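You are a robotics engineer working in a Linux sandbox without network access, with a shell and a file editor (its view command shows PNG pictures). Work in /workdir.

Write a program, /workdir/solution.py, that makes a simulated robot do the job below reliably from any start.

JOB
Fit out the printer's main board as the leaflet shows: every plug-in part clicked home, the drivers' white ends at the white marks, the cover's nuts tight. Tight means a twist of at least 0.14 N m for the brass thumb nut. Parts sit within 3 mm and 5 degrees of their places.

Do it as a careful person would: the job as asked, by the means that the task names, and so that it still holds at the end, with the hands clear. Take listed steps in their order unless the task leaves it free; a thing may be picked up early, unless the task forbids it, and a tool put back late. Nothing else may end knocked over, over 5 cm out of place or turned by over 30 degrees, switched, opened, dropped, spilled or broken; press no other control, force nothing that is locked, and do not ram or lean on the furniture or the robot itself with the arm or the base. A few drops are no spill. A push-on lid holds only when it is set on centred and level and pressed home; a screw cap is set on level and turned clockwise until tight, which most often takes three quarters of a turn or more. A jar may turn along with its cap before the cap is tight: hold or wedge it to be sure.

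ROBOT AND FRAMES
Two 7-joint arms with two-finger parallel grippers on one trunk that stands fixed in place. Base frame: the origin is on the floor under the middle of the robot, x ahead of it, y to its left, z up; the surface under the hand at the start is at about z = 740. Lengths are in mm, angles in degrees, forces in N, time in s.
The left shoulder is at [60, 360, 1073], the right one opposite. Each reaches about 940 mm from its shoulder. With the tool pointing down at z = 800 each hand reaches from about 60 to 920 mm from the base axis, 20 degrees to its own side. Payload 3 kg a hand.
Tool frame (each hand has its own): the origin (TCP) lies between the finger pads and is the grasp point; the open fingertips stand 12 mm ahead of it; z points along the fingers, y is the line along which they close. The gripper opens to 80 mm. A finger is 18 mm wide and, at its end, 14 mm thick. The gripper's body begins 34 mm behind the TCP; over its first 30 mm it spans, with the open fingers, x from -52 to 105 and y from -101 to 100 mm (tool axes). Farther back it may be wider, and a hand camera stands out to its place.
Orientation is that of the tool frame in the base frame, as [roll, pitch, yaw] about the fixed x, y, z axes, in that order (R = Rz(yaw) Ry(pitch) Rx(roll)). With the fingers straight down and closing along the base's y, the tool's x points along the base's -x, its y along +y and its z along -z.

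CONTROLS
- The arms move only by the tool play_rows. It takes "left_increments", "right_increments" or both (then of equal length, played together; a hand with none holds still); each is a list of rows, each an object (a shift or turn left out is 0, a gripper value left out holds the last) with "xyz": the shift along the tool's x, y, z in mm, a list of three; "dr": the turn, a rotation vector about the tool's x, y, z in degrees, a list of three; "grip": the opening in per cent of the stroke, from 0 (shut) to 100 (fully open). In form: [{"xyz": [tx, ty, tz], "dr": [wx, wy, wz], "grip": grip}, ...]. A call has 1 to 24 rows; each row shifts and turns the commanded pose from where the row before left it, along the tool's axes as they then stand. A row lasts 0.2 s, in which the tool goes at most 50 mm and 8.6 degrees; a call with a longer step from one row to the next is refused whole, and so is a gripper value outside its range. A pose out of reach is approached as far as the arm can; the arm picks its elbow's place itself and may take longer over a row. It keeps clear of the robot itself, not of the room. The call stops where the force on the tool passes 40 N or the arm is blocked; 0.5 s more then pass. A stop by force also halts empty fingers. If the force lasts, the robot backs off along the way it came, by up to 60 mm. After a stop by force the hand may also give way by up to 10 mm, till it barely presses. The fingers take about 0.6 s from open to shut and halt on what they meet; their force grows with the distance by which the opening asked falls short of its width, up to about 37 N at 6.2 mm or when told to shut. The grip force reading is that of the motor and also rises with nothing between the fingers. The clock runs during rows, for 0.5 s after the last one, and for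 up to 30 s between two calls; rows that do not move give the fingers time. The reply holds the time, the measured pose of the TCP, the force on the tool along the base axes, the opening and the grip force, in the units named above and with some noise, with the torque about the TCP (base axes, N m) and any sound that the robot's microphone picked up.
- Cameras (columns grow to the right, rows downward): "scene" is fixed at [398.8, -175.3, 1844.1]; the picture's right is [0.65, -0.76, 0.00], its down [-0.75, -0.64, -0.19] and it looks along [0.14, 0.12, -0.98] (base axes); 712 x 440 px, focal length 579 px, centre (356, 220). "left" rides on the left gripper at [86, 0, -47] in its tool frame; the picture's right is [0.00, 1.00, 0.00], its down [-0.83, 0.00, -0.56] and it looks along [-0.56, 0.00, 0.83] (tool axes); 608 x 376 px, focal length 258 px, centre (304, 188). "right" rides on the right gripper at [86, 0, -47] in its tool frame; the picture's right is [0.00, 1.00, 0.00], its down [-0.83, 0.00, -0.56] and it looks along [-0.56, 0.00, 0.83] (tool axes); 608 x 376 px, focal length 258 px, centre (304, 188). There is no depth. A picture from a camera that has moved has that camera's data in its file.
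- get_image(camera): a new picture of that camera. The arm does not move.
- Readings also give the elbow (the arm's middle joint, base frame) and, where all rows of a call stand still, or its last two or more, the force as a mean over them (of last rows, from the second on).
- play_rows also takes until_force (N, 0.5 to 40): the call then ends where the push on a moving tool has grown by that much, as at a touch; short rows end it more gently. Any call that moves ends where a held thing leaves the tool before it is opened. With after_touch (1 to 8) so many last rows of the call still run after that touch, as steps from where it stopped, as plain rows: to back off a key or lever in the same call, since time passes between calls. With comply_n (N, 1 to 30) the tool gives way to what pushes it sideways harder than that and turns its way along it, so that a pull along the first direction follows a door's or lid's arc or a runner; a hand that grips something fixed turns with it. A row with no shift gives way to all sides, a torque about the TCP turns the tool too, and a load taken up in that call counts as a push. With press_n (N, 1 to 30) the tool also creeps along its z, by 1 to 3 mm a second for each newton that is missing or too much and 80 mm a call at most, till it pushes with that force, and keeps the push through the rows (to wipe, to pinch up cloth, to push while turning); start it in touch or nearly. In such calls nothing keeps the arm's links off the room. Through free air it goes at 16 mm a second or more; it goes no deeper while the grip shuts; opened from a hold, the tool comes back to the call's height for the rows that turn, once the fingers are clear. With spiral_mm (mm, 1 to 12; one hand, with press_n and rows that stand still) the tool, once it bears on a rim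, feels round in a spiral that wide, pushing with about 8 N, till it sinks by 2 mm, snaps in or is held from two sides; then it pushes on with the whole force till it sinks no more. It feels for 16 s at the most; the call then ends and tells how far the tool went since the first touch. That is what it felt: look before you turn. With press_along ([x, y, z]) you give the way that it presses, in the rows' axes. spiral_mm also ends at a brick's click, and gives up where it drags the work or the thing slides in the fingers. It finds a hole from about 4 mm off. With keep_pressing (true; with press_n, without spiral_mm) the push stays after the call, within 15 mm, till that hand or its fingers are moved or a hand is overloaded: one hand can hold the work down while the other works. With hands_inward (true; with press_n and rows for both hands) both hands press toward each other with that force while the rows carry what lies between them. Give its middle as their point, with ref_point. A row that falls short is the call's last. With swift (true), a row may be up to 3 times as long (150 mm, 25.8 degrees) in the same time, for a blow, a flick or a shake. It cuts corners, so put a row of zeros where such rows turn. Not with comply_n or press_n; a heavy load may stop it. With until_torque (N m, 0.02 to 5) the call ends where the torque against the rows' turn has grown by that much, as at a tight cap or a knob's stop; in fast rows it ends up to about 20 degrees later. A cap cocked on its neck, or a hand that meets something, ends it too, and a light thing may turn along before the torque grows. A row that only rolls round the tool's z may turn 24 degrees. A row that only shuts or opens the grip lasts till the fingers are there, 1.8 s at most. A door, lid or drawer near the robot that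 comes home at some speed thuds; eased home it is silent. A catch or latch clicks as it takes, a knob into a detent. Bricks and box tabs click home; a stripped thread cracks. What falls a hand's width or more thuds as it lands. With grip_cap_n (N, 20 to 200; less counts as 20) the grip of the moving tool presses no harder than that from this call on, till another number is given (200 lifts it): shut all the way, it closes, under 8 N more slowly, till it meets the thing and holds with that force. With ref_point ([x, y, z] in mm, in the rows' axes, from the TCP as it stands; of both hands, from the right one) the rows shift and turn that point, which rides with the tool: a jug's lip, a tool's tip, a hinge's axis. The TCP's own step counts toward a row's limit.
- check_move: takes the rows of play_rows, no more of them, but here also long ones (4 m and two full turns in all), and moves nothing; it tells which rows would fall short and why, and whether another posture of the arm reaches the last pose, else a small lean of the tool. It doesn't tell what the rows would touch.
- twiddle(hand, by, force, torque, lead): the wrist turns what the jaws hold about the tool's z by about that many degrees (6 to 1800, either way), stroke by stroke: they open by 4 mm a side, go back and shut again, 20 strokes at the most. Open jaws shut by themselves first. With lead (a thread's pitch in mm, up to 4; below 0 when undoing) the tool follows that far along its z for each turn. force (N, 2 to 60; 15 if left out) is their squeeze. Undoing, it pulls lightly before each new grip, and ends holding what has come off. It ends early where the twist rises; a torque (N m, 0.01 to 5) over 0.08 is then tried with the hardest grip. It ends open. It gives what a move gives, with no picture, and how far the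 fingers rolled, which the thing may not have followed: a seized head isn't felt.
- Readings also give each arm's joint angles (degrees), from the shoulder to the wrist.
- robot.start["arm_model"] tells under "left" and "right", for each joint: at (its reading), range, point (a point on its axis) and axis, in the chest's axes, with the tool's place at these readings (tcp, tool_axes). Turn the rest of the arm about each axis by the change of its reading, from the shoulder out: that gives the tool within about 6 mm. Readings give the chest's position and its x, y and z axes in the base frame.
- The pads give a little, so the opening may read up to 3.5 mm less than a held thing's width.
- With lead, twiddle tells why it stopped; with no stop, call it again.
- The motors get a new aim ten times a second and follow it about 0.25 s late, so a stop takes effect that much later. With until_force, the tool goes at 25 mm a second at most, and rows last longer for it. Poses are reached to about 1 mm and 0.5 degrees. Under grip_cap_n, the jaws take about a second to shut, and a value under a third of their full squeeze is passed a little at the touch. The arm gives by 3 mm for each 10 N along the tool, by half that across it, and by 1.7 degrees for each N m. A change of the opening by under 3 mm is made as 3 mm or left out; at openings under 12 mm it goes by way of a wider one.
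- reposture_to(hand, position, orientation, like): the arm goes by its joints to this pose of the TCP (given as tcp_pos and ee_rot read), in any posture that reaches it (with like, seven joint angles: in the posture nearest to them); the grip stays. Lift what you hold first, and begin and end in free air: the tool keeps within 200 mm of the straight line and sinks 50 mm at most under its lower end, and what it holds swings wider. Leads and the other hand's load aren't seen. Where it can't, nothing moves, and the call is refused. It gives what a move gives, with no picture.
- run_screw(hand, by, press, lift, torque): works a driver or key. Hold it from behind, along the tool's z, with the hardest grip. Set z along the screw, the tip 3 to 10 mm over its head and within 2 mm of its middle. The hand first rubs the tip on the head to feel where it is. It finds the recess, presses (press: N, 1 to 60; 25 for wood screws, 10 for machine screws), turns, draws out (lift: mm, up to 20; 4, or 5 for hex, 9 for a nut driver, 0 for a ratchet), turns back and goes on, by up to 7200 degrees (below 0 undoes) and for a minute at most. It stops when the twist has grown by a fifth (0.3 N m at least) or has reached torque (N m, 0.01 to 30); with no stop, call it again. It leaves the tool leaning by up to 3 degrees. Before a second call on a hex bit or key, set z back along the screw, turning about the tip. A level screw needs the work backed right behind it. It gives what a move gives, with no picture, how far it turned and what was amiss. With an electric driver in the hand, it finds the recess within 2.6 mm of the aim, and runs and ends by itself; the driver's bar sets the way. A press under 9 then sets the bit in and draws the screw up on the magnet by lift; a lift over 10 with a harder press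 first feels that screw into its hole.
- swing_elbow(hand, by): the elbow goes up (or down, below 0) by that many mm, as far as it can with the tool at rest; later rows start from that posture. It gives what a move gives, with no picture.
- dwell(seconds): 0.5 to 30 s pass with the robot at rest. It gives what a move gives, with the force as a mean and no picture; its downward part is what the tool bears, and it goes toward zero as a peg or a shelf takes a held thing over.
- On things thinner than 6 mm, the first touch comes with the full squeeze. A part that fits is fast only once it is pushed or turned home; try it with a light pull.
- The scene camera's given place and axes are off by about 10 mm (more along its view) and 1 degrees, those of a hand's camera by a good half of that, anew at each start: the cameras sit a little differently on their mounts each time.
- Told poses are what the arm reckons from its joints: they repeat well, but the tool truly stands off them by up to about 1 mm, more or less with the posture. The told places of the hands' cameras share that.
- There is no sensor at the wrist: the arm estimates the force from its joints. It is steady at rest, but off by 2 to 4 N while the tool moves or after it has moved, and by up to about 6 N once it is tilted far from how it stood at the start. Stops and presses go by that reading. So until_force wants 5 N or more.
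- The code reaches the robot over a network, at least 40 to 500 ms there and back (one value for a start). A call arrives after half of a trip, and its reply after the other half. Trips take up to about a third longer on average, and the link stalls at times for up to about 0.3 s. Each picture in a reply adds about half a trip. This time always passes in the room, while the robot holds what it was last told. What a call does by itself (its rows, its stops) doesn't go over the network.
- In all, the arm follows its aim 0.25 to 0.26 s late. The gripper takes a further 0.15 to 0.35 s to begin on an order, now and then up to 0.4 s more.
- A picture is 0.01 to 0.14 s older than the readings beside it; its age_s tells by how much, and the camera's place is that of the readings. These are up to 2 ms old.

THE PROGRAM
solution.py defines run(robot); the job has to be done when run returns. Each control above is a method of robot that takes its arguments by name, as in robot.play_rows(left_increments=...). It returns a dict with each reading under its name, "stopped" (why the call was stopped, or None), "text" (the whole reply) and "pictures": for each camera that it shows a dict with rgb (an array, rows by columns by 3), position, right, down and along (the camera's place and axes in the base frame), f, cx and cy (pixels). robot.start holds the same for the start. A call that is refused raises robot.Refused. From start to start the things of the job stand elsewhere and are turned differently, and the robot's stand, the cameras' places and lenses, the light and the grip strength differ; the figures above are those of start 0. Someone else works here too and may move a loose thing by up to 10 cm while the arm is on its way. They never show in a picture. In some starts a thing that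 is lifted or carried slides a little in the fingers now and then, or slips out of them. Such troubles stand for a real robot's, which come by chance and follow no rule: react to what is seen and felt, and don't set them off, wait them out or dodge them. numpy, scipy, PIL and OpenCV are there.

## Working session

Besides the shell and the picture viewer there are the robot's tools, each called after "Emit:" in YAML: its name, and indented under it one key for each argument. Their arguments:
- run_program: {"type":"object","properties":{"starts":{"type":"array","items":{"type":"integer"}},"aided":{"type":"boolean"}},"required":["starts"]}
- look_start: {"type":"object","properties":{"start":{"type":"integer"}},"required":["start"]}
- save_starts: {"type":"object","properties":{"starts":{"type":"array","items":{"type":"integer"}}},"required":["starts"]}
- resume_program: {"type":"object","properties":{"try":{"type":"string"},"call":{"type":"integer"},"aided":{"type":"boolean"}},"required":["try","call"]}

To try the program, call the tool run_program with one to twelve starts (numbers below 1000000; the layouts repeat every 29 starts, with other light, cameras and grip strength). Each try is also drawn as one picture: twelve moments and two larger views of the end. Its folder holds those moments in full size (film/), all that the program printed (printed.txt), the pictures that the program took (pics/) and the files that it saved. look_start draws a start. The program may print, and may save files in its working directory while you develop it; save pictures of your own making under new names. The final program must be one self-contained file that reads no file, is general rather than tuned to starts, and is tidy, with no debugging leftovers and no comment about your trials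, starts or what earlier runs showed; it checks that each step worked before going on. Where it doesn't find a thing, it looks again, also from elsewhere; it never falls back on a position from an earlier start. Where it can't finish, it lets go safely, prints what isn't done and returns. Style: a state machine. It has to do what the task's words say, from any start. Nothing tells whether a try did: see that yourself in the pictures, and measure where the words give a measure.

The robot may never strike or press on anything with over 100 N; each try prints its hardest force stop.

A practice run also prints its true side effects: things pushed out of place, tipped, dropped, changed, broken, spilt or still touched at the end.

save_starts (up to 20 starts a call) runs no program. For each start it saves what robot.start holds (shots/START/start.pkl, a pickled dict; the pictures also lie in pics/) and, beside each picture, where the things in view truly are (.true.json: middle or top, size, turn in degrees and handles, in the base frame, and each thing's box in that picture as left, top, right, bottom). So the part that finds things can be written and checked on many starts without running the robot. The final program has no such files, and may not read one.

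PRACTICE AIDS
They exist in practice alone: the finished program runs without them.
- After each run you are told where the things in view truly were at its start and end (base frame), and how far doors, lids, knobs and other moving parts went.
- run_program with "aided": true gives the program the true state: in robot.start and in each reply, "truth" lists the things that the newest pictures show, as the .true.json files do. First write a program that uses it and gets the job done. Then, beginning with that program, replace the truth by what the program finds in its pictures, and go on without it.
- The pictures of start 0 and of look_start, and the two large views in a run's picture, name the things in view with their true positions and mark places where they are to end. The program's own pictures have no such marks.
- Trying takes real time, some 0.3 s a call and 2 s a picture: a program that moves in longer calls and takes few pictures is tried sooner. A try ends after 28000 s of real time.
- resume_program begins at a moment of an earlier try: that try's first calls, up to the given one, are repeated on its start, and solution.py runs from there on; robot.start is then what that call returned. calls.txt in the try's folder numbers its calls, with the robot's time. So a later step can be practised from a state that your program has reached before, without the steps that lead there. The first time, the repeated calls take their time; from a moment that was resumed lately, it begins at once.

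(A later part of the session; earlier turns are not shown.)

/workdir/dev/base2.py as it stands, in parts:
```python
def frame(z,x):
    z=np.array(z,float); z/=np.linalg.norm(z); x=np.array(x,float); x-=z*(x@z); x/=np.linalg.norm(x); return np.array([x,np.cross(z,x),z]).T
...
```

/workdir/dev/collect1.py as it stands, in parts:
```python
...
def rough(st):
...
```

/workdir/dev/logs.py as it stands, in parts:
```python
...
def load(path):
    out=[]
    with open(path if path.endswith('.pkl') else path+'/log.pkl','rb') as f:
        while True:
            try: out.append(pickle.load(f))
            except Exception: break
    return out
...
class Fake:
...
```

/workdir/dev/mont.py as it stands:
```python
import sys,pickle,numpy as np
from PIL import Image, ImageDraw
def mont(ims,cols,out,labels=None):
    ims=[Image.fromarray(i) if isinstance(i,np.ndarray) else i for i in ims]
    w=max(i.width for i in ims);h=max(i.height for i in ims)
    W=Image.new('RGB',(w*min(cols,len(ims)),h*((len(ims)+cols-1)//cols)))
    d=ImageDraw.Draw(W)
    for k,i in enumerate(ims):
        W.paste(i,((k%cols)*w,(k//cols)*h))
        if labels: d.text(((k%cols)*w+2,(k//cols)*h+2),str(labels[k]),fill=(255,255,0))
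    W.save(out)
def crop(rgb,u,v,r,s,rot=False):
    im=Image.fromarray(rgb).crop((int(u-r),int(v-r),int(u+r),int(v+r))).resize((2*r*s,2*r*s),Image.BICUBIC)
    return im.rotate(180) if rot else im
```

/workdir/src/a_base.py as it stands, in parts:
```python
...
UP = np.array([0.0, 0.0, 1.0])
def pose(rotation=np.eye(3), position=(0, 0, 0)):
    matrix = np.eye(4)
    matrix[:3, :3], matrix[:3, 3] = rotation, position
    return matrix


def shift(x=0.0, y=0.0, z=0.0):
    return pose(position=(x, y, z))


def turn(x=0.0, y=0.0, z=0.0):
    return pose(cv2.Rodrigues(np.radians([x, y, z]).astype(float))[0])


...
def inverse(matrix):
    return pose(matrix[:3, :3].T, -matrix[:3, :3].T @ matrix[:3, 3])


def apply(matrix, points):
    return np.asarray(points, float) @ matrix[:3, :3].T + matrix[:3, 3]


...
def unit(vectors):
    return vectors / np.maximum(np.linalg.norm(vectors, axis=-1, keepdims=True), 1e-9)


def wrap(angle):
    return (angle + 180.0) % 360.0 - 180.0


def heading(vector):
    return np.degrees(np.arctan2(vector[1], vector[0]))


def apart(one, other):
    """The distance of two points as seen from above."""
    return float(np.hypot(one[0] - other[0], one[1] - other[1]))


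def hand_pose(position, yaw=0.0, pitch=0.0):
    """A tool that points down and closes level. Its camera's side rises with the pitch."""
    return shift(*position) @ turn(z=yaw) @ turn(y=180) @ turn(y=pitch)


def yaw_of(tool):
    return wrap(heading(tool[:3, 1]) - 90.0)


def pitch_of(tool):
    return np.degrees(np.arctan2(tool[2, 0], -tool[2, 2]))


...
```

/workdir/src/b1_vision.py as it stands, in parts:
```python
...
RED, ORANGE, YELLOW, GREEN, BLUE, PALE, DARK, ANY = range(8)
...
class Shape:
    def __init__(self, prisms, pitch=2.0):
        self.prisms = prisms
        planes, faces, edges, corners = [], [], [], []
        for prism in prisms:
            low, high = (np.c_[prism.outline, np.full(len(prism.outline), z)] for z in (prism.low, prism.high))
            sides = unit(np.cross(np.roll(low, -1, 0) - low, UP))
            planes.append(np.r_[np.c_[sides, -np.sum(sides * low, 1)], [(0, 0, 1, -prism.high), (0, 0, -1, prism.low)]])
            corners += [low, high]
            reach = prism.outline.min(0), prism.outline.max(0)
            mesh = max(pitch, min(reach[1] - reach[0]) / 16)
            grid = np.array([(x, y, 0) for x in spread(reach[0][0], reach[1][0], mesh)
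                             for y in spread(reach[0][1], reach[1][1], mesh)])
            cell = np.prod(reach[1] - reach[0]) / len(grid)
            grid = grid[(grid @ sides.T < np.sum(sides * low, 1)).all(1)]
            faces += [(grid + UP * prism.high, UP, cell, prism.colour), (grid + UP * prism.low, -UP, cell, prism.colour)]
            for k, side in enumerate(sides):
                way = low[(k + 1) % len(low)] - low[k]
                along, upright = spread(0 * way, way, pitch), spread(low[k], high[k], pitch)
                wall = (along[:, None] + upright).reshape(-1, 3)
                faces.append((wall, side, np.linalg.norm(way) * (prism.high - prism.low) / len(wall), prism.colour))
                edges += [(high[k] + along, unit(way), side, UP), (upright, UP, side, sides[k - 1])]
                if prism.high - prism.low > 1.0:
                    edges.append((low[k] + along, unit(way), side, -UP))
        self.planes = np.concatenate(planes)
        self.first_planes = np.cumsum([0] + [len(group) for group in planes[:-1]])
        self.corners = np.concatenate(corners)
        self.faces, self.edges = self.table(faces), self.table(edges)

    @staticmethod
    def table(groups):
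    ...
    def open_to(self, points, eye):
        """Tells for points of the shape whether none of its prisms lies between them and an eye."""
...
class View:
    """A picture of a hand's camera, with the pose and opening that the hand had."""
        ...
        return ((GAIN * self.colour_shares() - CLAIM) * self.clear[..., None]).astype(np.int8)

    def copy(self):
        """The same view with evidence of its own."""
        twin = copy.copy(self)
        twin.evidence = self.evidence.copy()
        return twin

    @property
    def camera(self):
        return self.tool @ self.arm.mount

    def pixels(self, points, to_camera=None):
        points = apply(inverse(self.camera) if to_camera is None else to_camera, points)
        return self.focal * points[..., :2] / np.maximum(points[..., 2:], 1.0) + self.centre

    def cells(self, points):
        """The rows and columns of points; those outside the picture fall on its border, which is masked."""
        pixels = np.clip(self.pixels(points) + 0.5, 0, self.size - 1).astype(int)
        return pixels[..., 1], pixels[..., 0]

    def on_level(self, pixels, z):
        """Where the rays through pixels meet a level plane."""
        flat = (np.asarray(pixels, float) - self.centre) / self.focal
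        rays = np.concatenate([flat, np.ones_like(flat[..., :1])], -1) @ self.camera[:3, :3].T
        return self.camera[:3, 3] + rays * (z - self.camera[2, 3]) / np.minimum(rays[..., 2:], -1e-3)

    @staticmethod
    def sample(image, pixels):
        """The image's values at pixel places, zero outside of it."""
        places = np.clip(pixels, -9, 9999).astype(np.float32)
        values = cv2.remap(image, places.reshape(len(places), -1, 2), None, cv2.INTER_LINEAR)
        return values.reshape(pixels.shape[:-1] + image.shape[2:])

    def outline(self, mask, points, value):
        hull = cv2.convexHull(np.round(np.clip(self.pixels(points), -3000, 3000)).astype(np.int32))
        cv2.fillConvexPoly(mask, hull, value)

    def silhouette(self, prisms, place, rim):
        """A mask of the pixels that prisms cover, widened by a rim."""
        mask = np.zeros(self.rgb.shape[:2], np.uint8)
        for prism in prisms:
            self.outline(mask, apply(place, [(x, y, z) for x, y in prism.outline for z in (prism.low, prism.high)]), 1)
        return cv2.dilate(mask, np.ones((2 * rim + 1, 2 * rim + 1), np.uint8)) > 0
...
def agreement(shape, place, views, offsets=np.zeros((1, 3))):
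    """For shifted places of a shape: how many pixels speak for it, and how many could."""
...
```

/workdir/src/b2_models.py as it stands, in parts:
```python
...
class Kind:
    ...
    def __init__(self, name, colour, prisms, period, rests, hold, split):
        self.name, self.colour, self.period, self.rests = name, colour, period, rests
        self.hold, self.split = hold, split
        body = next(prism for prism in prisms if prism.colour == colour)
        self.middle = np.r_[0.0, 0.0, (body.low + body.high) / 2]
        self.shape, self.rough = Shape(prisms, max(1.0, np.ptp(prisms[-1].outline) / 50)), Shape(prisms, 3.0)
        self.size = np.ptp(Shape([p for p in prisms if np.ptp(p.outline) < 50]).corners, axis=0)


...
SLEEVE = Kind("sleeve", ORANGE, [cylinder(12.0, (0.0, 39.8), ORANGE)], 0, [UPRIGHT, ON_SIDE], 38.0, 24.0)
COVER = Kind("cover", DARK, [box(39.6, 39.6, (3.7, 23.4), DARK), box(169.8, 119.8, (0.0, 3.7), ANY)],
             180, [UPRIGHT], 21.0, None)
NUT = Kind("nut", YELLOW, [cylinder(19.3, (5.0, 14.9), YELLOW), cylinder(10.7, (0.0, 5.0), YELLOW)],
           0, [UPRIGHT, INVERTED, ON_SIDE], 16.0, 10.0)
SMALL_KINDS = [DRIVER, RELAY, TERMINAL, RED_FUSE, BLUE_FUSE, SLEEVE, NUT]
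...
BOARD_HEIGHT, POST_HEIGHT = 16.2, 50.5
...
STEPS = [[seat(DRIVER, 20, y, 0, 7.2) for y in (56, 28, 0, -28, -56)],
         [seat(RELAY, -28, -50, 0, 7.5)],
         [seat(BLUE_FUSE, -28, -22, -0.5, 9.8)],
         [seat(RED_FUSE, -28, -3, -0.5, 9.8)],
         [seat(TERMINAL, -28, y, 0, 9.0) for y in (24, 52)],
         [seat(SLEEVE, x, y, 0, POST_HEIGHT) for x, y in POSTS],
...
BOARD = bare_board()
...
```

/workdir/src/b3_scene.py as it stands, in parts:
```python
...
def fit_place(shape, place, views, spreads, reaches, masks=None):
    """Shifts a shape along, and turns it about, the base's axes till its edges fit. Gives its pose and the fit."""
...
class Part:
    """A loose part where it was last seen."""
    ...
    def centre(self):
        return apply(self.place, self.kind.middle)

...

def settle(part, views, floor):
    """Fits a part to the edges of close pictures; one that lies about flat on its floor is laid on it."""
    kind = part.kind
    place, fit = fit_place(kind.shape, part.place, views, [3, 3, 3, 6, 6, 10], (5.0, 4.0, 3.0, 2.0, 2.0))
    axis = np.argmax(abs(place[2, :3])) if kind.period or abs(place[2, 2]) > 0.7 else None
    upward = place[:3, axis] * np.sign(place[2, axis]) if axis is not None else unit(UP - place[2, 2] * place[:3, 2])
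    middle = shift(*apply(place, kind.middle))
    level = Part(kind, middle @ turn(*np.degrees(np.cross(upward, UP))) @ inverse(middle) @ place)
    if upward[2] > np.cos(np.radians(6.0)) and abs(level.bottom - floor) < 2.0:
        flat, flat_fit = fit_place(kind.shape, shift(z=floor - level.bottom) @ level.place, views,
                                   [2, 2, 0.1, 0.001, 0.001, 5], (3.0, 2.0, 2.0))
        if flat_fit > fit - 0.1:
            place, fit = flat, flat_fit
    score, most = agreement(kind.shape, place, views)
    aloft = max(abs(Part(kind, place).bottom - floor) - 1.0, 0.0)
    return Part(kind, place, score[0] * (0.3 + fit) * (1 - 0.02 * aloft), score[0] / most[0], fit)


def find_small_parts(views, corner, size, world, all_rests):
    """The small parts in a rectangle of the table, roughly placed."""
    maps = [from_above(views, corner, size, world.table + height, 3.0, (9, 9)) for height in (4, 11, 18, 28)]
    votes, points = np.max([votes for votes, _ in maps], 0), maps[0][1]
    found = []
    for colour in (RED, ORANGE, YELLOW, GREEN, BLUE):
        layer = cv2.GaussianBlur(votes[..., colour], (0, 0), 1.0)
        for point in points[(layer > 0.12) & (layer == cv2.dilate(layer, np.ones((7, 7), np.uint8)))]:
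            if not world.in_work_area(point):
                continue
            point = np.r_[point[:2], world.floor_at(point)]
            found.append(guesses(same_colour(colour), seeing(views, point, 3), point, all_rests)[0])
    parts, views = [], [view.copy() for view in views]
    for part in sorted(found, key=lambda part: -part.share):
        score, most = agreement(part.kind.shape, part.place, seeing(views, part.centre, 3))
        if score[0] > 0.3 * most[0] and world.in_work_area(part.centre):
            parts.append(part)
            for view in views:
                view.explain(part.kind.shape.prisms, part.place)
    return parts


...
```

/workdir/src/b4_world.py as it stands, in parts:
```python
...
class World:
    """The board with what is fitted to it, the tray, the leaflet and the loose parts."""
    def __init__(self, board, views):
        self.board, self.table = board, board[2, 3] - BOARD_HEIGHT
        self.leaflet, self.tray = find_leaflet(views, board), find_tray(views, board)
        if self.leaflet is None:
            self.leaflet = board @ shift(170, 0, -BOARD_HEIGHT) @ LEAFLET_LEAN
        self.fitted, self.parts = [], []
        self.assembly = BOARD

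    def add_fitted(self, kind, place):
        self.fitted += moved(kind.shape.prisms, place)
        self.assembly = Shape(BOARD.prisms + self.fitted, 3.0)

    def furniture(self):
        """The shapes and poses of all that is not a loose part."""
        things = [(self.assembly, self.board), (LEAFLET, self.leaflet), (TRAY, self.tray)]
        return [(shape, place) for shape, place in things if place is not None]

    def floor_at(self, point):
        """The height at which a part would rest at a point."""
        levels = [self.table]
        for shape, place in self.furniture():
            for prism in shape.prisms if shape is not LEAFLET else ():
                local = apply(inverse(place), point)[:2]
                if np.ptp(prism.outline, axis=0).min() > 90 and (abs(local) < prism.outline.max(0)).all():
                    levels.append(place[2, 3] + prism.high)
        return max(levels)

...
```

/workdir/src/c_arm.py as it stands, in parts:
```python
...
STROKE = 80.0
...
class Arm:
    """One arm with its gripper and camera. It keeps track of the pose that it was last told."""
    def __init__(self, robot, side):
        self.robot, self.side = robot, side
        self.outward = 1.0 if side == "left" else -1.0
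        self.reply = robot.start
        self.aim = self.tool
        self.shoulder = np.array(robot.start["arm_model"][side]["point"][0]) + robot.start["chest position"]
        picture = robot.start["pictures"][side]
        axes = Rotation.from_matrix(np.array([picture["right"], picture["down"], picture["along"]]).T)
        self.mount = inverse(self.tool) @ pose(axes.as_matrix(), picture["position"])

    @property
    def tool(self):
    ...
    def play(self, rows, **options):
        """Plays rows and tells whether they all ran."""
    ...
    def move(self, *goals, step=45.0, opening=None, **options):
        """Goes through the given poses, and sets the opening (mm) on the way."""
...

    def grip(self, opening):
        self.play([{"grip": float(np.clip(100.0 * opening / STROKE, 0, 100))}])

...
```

```bash
cd /workdir; python - <<'E'
s=open('/workdir/src/b3_scene.py').read()
a=s.index('def settle'); b=s.index('def find_small_parts')
s=s[:a]+'''def settle(part, views, floor):
    """Fits a part to the edges of close pictures; one that lies about flat on its floor is laid on it."""
    kind = part.kind
    place, fit = fit_place(kind.shape, part.place, views, [3, 3, 3, 6, 6, 10], (5.0, 4.0, 3.0, 2.0, 2.0))
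    level, lean = Part(kind, place).levelled()
    if lean < 12.0 and abs(level.bottom - floor) < 2.0:
        flat, flat_fit = fit_place(kind.shape, shift(z=floor - level.bottom) @ level.place, views,
                                   [2, 2, 0.1, 0.001, 0.001, 5], (3.0, 2.0, 2.0))
        if flat_fit > fit - 0.1:
            place, fit = flat, flat_fit
    score, most = agreement(kind.shape, place, views)
    aloft = max(abs(Part(kind, place).bottom - floor) - 1.0, 0.0)
    return Part(kind, place, score[0] * (0.3 + fit) * (1 - 0.02 * aloft), score[0] / most[0], fit)


'''+s[b:]
s=s.replace('''    @property
    def upright(self):
        return self.place[2, 2] > 0.8
''','''    @property
    def upright(self):
        return self.place[2, 2] > 0.8

    def moved(self, change):
        """The part shifted by a pose's position and turned by its rotation about its own middle."""
        return Part(self.kind, shift(*self.centre) @ change @ shift(*-self.centre) @ self.place)

    def levelled(self):
        """The part turned on to its nearest face, and the angle of that turn."""
        if self.kind.period or abs(self.place[2, 2]) > 0.7:
            axis = np.argmax(abs(self.place[2, :3]))
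            upward = self.place[:3, axis] * np.sign(self.place[2, axis])
        else:
            upward = unit(UP - self.place[2, 2] * self.place[:3, 2])
        lean = np.degrees(np.arccos(min(upward[2], 1.0)))
        return self.moved(turn(*lean * unit(np.cross(upward, UP)))), lean

    def stances(self):
        """The poses that the part cannot be told apart in. Lying, a round part has its y level."""
        if self.kind.period:
            return [self.place @ turn(z=angle) for angle in range(0, 360, self.kind.period)]
        if abs(self.place[2, 2]) > 0.7:
            return [self.place @ turn(z=angle) for angle in range(0, 360, 15)]
        place = self.place @ turn(z=heading(self.place[2]))
        ends = [place] + [place @ shift(z=self.kind.size[2]) @ turn(x=180)] * (self.kind is SLEEVE)
        return [end @ turn(z=angle) for end in ends for angle in (0, 180)]
''')
open('/workdir/src/b3_scene.py','w').write(s)

s=open('/workdir/src/b4_world.py').read()
s=s.replace('''        self.board, self.table = board, board[2, 3] - BOARD_HEIGHT
''','''        self.board = board
''')
s=s.replace('''    def add_fitted(self''','''    @property
    def table(self):
        return self.board[2, 3] - BOARD_HEIGHT

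    def add_fitted(self''')
s=s.replace('''    def floor_at(self''','''    def obstacles(self, centre, without):
        """Points on all things round a place, but for some parts."""
        things = self.furniture() + [(part.kind.rough, part.place) for part in self.parts if part not in without]
        points = np.concatenate([apply(place, shape.points) for shape, place in things])
        distances = np.linalg.norm(points[:, :2] - centre[:2], axis=1)
        return points[distances < 50 + 5 * np.minimum(points[:, 2] - self.table, 25) + 0.5 * (points[:, 2] - self.table)]

    def floor_at(self''')
open('/workdir/src/b4_world.py','w').write(s)
s=open('/workdir/src/b1_vision.py').read()
s=s.replace('''        self.faces, self.edges = self.table(faces), self.table(edges)
''','''        self.faces, self.edges = self.table(faces), self.table(edges)
        self.points = np.concatenate([self.corners, self.edges[0], self.faces[0]])
''')
open('/workdir/src/b1_vision.py','w').write(s)
s=open('/workdir/src/b2_models.py').read()
s=s.replace("self.size = np.ptp(Shape([p for p in prisms if np.ptp(p.outline) < 50]).corners, axis=0)",
"self.size = np.ptp(Shape([prism for prism in prisms if prism.colour != ANY]).corners, axis=0)")
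open('/workdir/src/b2_models.py','w').write(s)
s=open('/workdir/src/c_arm.py').read()
s=s.replace('''        self.mount = inverse(self.tool) @ pose(axes.as_matrix(), picture["position"])
''','''        self.mount = inverse(self.tool) @ pose(axes.as_matrix(), picture["position"])
        self.board = None
''')
s=s.replace('''    def grip(self, opening):''','''    def reach(self, goal, **options):
        """Goes to a pose, and makes up for what the arm then misses it by."""
        done = self.move(goal, **options)
        for _ in range(3):
            if not done or np.linalg.norm(goal[:3, 3] - self.tool[:3, 3]) < 0.35:
                break
            done = self.move(goal @ inverse(self.tool) @ self.aim)
        return done

    def press(self, force, rows=8, **options):
        """Pushes along the fingers and tells whether something was heard to snap."""
        self.play([{}] * rows, press_n=force, **options)
        return any(word in self.reply["text"] for word in ("snap", "click"))

    def look(self):
        return View(self, self.robot.get_image(camera=self.side)["pictures"][self.side])

    def grip(self, opening):''')
open('/workdir/src/c_arm.py','w').write(s)
E
cat > src/d_plan.py <<'E'


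# ---------------------------------------------------------------------------------------------
# Planning: where the hand has room, and how a part gets to its seat
# ---------------------------------------------------------------------------------------------

FINGERTIP = 12.3
LEAST_ROOM = 1.0
# Boxes round a finger (y from its pad) and round the rest of the hand (y from its middle), low and high corner.
FINGER_BOXES = np.array([[(-9.2, 0, -5), (9.2, 14.3, FINGERTIP)], [(-10, 0, -14), (10, 21, -5)],
                         [(-11, 4, -34), (11, 27, -14)]])
BODY_BOXES = np.array([[(-23, 0, -103), (23, 105, -32)], [(-55, 0, -83), (0, 20, -40)], [(0, 0, -95), (111, 20, -42)],
                       [(-80, 0, -120), (80, 80, -100)], [(-105, 0, -260), (105, 105, -120)]], float)

# A grasp: the tool's pose, the opening on the way there, the width of the part and its pose in the tool's frame.
Grasp = namedtuple("Grasp", "arm tool opening width held")
# A plan: a grasp and what follows it. The part goes to its seat, to a taker's hand, or down at a free spot.
Plan = namedtuple("Plan", "part grasp taker spot cost")


def hand_boxes(opening, width):
    """The boxes of a hand whose fingers close from an opening to a width."""
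    return np.concatenate([FINGER_BOXES + [(0, width / 2, 0), (0, opening / 2, 0)], BODY_BOXES])


def room(tool, boxes, points, rises=(0, 7, 16, 30, 50)):
    """The least distance from points to the hand, at a pose and straight above it."""
    least = 20.0
    for rise in rises:
        local = apply(inverse(shift(z=rise) @ tool), points)
        local[:, 1] = abs(local[:, 1])
        for low, high in boxes:
            near = local[((local > low - least) & (local < high + least)).all(1)]
            if len(near):
                least = min(least, np.linalg.norm(np.maximum(np.maximum(low - near, near - high), 0), axis=1).min())
        if least < LEAST_ROOM:
            break
    return least


def lowest(tool, boxes):
    """The height of the lowest corner of boxes that ride with the tool."""
    return tool[2, 3] + (boxes * tool[2, :3]).min(1).sum(1).min()


def taker_hold(kind, held):
    """The pose of a part in the hand that takes it by its top from one that holds it lying."""
    turns = [shift(z=kind.split + FINGERTIP + 1.0) @ turn(x=180) @ turn(z=angle) for angle in range(0, 360, 90)]
    return min(turns, key=lambda option: option[1, :3] @ held[1, :3])


class Planner:
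    def __init__(self, world, arms):
        self.world, self.arms = world, arms

    def other(self, arm):
        return next(other for other in self.arms if other is not arm)

    def viewpoints(self, arm, part):
        """Two poses side by side from which a hand's camera sees a part well, or None."""
        world, best = self.world, (np.inf, None)
        foot = np.r_[part.centre[:2], world.table]
        points, boxes = world.obstacles(foot, []), hand_boxes(STROKE, 0)
        corners = apply(inverse(world.board) @ part.place, part.kind.rough.corners[::2]) + UP
        height = 150 if part.kind is COVER else 108
        for swing, pitch, beyond in itertools.product((0, -30, 30, -60, 60, -90, 90), (0, -20), (30, -5, -45, -90)):
            yaw = heading(foot - arm.shoulder) + swing
            tools = [hand_pose(apply(hand_pose(foot, yaw), (-beyond, side, -height)), yaw, pitch) for side in (-55, 55)]
            cost = abs(swing) / 90 - pitch / 20 + abs(beyond - (-45 if part.kind is COVER else 30)) / 100
            if cost < best[0] and min(arm.slack(tool) for tool in tools) > 0:
                eyes = [(inverse(world.board) @ tool @ arm.mount)[:3, 3] for tool in tools]
                cost += 3 * sum(1 - world.assembly.open_to(corners, eye).mean() for eye in eyes)
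                if cost < best[0] and min(room(tool, boxes, points, (0,)) for tool in tools) > 8:
                    best = (cost, tools)
        return best[1]

    def fitting(self, arm, kind, held, seats):
        """The seat for a part that is held in a given way, the part's pose on the board and the cost; or None."""
        turns = [turn(z=angle) for angle in range(0, 360, kind.period or 15)]
        options = []
        for seat, spin in itertools.product(seats, turns):
            tool = arm.board @ seat.place @ spin @ inverse(held)
            slack = min(arm.slack(tool), arm.slack(shift(z=70) @ tool))
            over_board = -unit(seat.place[:2, 3]) @ (inverse(arm.board) @ tool)[:2, 0] * (not kind.period)
            if slack > 0:
                options.append((-min(slack, 90) / 60 - over_board - arm.outward * seat.place[1, 3] / 200, seat, spin, tool))
        for cost, seat, spin, tool in sorted(options, key=lambda option: option[0]):
            width = kind.size[:2] @ abs(held[1, :2])
            points = apply(arm.board, self.world.assembly.points)
            if room(tool, hand_boxes(width + 7, width), points, (0, 15)) > LEAST_ROOM:
                return seat, seat.place @ spin
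        return None

    def grasp(self, arm, part, stance, tool, width, points):
        """The grasp at a tool pose, opened as far as there is room, with that room; or None."""
        if min(arm.slack(tool), arm.slack(shift(z=70) @ tool)) < 0 or lowest(tool, BODY_BOXES) < self.world.table:
            return None
        if room(tool, BODY_BOXES, apply(stance, part.kind.rough.points), (0,)) < LEAST_ROOM:
            return None
        for side in (6.0, 4.0, 2.5, 1.6):
            space = room(tool, hand_boxes(width + 2 * side, width), points)
            if space > max(LEAST_ROOM, 0.6 * side):
                return Grasp(arm, tool, width + 2 * side, width, inverse(tool) @ stance), min(space, side)
        return None

    def fitting_grasps(self, arm, part):
        """The stances, tool poses and widths that hold an upright part as it is held for fitting."""
        for stance, angle in itertools.product(part.stances(), (0, 180, 90, 270)[:4 if part.kind is COVER else 2]):
            if part.kind.period == 360 or angle < 180:
                tool = stance @ shift(z=part.kind.hold) @ turn(z=angle) @ turn(y=180)
                yield stance, hand_pose(tool[:3, 3], yaw_of(tool)), part.kind.size[0 if angle % 180 else 1]

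    def giving_grasps(self, arm, part):
        """The stances, tool poses and widths that hold a lying part by its foot, with the camera on that side."""
        for stance in part.stances():
            point = apply(stance, (0, 0, part.kind.split - 10.0))
            height = max(part.bottom + 0.6, part.centre[2] - 6.0) + FINGERTIP
            tool = hand_pose((*point[:2], height), heading(stance[:3, 2]))
            yield stance, tool, part.kind.size @ abs(tool[:3, 1] @ stance[:3, :3])

    def onward(self, part, seats, points, arms):
        """The best plan that takes a part on without first moving it to a free spot, or None."""
        level, lean = part.levelled()
        lying = abs(level.place[2, 2]) < 0.5
        if lean > 3.0 or not (lying or part.upright):
            return None
        plans = []
        for arm in arms:
            options = list((self.giving_grasps if lying else self.fitting_grasps)(arm, level))
            known = {}
            for stance, tool, width in sorted(options, key=lambda option: -min(arm.slack(option[1]), 90)):
                found = self.grasp(arm, part, stance, tool, width, points)
                if not found:
                    continue
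                grasp, space = found
                taker = self.other(arm) if lying else None
                held = inverse(taker_hold(part.kind, grasp.held)) if lying else grasp.held
                key = tuple(np.round(held[1, :3]))
                if key not in known:
                    known[key] = self.fitting(taker or arm, part.kind, held, seats)
                if known[key] or lying and not self.ready_to_fit(part.kind, held):
                    plans.append(Plan(part, grasp, taker, None, 6 - space + apart(arm.shoulder, part.centre) / 300))
                    if space >= 6:
                        break
        return min(plans, key=lambda plan: plan.cost, default=None)

    @staticmethod
    def ready_to_fit(kind, held):
        """Whether a part that is held in a given way can go to its seat like that."""
        return held[2, 2] < -0.995 and (kind is COVER or not kind.period or abs(held[1, 1]) > 0.9) and (
            abs(held[2, 3] - kind.hold) < (2.5 if kind is NUT else 6.0) and abs(held[0, 3]) < 4.5)

    def any_grasps(self, part, points, arms):
        """Every way of picking a part up, the plainest first."""
        kind, options = part.kind, []
        low = part.bottom + (max(kind.hold - 15.0, 2.0) if part.upright else 0.6)
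        heights = (max(low, part.centre[2] - 7.0), max(low, part.centre[2] - 2.0) + 1.5)
        closings = {}
        for stance, axis, sign in itertools.product(part.stances(), range(3), (1, -1)):
            if abs(stance[2, axis]) < 0.6:
                yaw = wrap(heading(sign * stance[:3, axis]) - 90)
                middle = apply(stance, (0, 0, kind.size[2] / 2) if axis == 2 else kind.middle)
                closings.setdefault(round(yaw), (stance, yaw, middle, kind.size[axis]))
        for arm, (stance, yaw, middle, width), pitch, slide, height in itertools.product(
                arms, closings.values(), (0, 14, -14, 27, -27, 40), (0, 4, -4, 8, -8, 15, -15), heights):
            length = kind.size @ abs(turn(z=yaw)[:3, 0] @ stance[:3, :3])
            if abs(slide) < length / 2 + 2:
                tool = hand_pose(apply(hand_pose(middle, yaw), (slide, 0, 0)), yaw, pitch) @ shift(z=-5.0)
                tool = shift(z=height - lowest(tool, FINGER_BOXES[:1])) @ tool
                cost = abs(pitch) / 15 + abs(slide) / 4 + (height > heights[0]) + apart(arm.shoulder, middle) / 300
                options.append((cost, arm, stance, tool, width))
        for cost, arm, stance, tool, width in sorted(options, key=lambda option: option[0]):
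            found = self.grasp(arm, part, stance, tool, width, points)
            if found:
                yield found[0], cost + 6 - found[1]

    def spot(self, part, grasp, seats):
        """The tool pose that sets a held part down in the open, best such that it can go on from there; or None."""
        world, arm, fallback = self.world, grasp.arm, None
        boxes = hand_boxes(grasp.width + 12, grasp.width)
        need = 150 if part.kind is COVER else 50
        sites = itertools.product(world.board[0, 3] - np.arange(130, 330, 35), world.board[1, 3] + np.arange(-350, 400, 50))
        for site in sorted(sites, key=lambda site: apart(site, (480, 0)))[:70]:
            points = world.obstacles(np.array(site), [part])
            if site[0] < 330 or np.linalg.norm(points[:, :2] - site, axis=1).min(initial=np.inf) < need:
                continue
            tools = [hand_pose((*site, 0), yaw, pitch_of(grasp.tool)) for yaw in range(0, 360, 20)]
            for tool in sorted(tools, key=lambda tool: abs(wrap(yaw_of(tool) - yaw_of(grasp.tool)))):
                low = min(Part(part.kind, tool @ grasp.held).bottom, lowest(tool, boxes) - 0.3)
                tool = shift(z=world.table + 0.3 - low) @ tool
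                if min(arm.slack(tool), arm.slack(shift(z=70) @ tool)) < 10 or room(tool, boxes, points) < 5:
                    continue
                fallback = tool if fallback is None else fallback
                level = Part(part.kind, tool @ grasp.held).levelled()[0]
                level = level.moved(shift(z=world.table - level.bottom))
                if not seats or self.onward(level, seats, points, self.arms):
                    return tool
        return fallback

    def aside(self, part, seats, points, arms):
        """The best plan that moves a part to a free spot, or None."""
        grasps = list(itertools.islice(self.any_grasps(part, points, arms), 12))
        for grasp, cost in sorted(grasps, key=lambda item: item[1])[:3]:
            spot = self.spot(part, grasp, seats)
            if spot is not None:
                return Plan(part, grasp, None, spot, 12 + cost)
        return None

    def plan(self, part, seats, arms=None):
        """The next move for a part; if it is shut in, the move of a part that is in the way; or None."""
        arms = arms or self.arms
        points = self.world.obstacles(part.centre, [part])
        plan = self.onward(part, seats, points, arms) or self.aside(part, seats, points, arms)
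        neighbours = [other for other in self.world.parts if other is not part and apart(other.centre, part.centre) < 130]
        for other in sorted(neighbours, key=lambda other: apart(other.centre, part.centre)) if not plan else ():
            if next(self.any_grasps(part, self.world.obstacles(part.centre, [part, other]), self.arms), None):
                plan = plan or self.aside(other, [], self.world.obstacles(other.centre, [other]), self.arms)
        return plan
E
cat > tmp/plan.py <<'E'
import sys; sys.path.insert(0,'dev')
from vis import *
res=pickle.load(open('tmp/cal3.pkl','rb')); WS=pickle.load(open('tmp/worlds.pkl','rb'))
K={k.name:k for k in SMALL_KINDS+[COVER]}
for st,d in WS.items():
    log=load(f'runs/014_start{st}')[:1]; arms=[Arm(Fake(log[0]['reply']),s) for s in('left','right')]
    for a in arms: a.mount,a.board=res[st,a.side]
    w=World.__new__(World); w.board,w.leaflet,w.tray=d['board'],d['leaflet'],d['tray']; w.fitted=[]; w.assembly=BOARD
    w.parts=[Part(K[n],p) for n,p in d['parts']]
    for p in w.parts:
        if p.levelled()[1]<.1 and abs(p.bottom-w.table)<3.5: p.place=shift(z=w.table-p.bottom)@p.place
    P=Planner(w,arms); out=[]; t0=time.time()
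    for step in STEPS:
        seats=list(step); kind=seats[0].kind
        while seats:
            c=[p for p in w.parts if p.kind is kind]
            plans=[x for x in (P.plan(p,seats) for p in c) if x]
            if not plans: out.append('NONE %s %s'%(kind.name,[p.centre.round() for p in c])); break
            x=min(plans,key=lambda x:x.cost); g=x.grasp
            if P.viewpoints(g.arm,x.part) is None: out.append('NOVIEW')
            w.parts.remove(x.part)
            if x.spot is not None:
                q=Part(x.part.kind,x.spot@g.held).levelled()[0]; q=q.moved(shift(z=w.table-q.bottom)); w.parts.append(q)
                out.append('[%s %s p%d o%.0f (%d,%d)]'%(x.part.kind.name[:6],g.arm.side[0],pitch_of(g.tool).round(),g.opening-g.width,*x.part.centre[:2]))
                if len(out)>40: break
                continue
            held=inverse(taker_hold(kind,g.held)) if x.taker else g.held
            f=P.fitting(x.taker or g.arm,kind,held,seats); seats=[s for s in seats if s is not f[0]]; w.add_fitted(kind,f[1])
            out.append(kind.name[0]+g.arm.side[0].upper()+('>' if x.taker else '')+('%.0f'%(g.opening-g.width) if g.opening-g.width<11 else ''))
    print(st,'%.0fs'%(time.time()-t0),' '.join(out))
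E
export OMP_NUM_THREADS=1 OPENBLAS_NUM_THREADS=1; python tmp/plan.py
```

```text
0 33s dL dL dL8 [driver r p0 o12 (483,-19)] dR [driver l p0 o12 (644,84)] dR rR [blue f r p-14 o12 (787,-91)] bL> rL> tR [termin r p14 o12 (561,-252)] tR sR sR sR [sleeve l p-14 o12 (815,13)] sR cR nL nL nL [nut l p-14 o12 (585,11)] nR
2 12s dL dL dR [driver l p0 o12 (580,168)] dL [driver r p0 o12 (514,-11)] dR rR [blue f l p0 o12 (569,2)] bR> [red fu l p-27 o5 (758,84)] rR> tR tR sL sL sL sR5 cR nL nL nL nR8
4 8s dL dL dL [driver l p0 o12 (508,265)] dR [driver l p0 o12 (535,119)] dR rR [blue f l p40 o12 (882,338)] bL> [red fu r p14 o12 (788,-2)] rR> tR [termin l p0 o12 (580,13)] tR sL sL sL sL cR nL nL nL nL8
6 14s dL dL dR dR [driver r p0 o12 (509,-222)] dR rR bR> rL> tR [termin r p14 o12 (549,-257)] tR sL sL [sleeve l p0 o12 (768,84)] sR NONE sleeve [array([905.,  98., 759.])] cR nL nL nR nR
7 27s dL dL dR [driver l p0 o12 (499,138)] dL [driver r p0 o12 (447,-35)] dR rR [blue f r p27 o12 (760,-106)] bL> [red fu l p27 o12 (810,194)] rR> tR tR sL sR [sleeve l p-27 o12 (852,143)] sR [sleeve r p14 o5 (672,-12)] sR> cR nL nL nL [nut l p0 o12 (686,263)] nR
13 9s dL dL dL dL dL rR [blue f r p0 o8 (709,-37)] bL> rL> tR [termin r p-14 o12 (555,-121)] tR sL sL sL sL cR nL nL nL nL8
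16 8s dR dR dR dR [driver l p0 o12 (481,107)] dR rR NONE blue fuse [array([ 860., -275.,  742.])] rL> tR tR sR sR sR sR cR nR nL nR [nut l p0 o12 (609,108)] nR
20 35s dL dL dL dL [driver l p0 o12 (514,60)] dR rL [blue f l p40 o3 (794,53)] bL> rL> [termin r p-14 o12 (806,-35)] tR [termin r p27 o12 (741,-30)] tR sL sL [sleeve r p27 o12 (584,-145)] sR> [sleeve l p-27 o12 (893,266)] sR cR nL nL nL nL
22 15s dL dR dL dL5 dL8 rR5 [blue f l p27 o8 (669,87)] bL> [red fu r p0 o12 (506,-47)] rL> tR tR sL sL sL [sleeve l p40 o12 (914,196)] sR cR nL nL nL nR
23 17s dL dL dL [driver l p0 o12 (439,210)] dR [driver l p0 o12 (486,112)] dR rR bL> [red fu l p-14 o5 (609,92)] rL> tR [termin r p27 o12 (784,-163)] tR sL sL sR sL cR nL nL nL [nut l p0 o12 (625,317)] nR
25 27s dL dL dL dL [driver l p0 o12 (594,360)] dR rR [blue f l p0 o12 (451,45)] bR> [red fu r p14 o8 (748,-88)] rR> tR tR sR sL sR [sleeve l p-27 o12 (694,48)] sL> cR nL nL nL [nut r p-14 o12 (520,-13)] nR
27 74s dL dR dR dR [driver l p0 o12 (588,-17)] dL rR [blue f l p-14 o12 (821,74)] bR> rL> tR tR sR sL sL sR cR nR nL nL NONE nut [array([ 758., -123.,  750.])]
```

```bash
cd /workdir; ls runs/013_start0/film runs/013_start0/pics runs/007_start0/pics | head -70 | tr '\n' ' '; python - <<'E'
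from PIL import Image
import glob
import sys; sys.path.insert(0,'dev')
from mont import *
f=sorted(glob.glob('runs/013_start0/film/*.png'))
print(Image.open(f[0]).size)
mont([Image.open(f[k]).convert('RGB') for k in (3,6,9,10)],2,'tmp/m.png')
E
```

```text
runs/007_start0/pics: 000_left.json 000_left.png 000_right.json 000_right.png 000_scene.json 000_scene.png 006_left.json 006_left.png 008_left.json 008_left.png 012_left.json 012_left.png 015_left.json 015_left.png 026_left.json 026_left.png 034_left.json 034_left.png 036_left.json 036_left.png 040_left.json 040_left.png 044_left.json 044_left.png 047_left.json 047_left.png 056_right.json 056_right.png 058_right.json 058_right.png 061_right.json 061_right.png 065_right.json 065_right.png 077_right.json 077_right.png 085_right.json 085_right.png 087_right.json 087_right.png 091_right.json 091_right.png 094_right.json 094_right.png 098_right.json 098_right.png 103_right.json 103_right.png  runs/013_start0/film: 00_0s.png 01_5s.png 02_11s.png 03_16s.png 04_21s.png 05_28s.png 06_33s.png 07_38s.png 08_44s.png 09_50s.png 10_56s.png 11_58s.png  runs/013_start0/pics: 000_left.json 000_left.png 000_right.json 000_right.png 000_scene.json (640, 400)
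```

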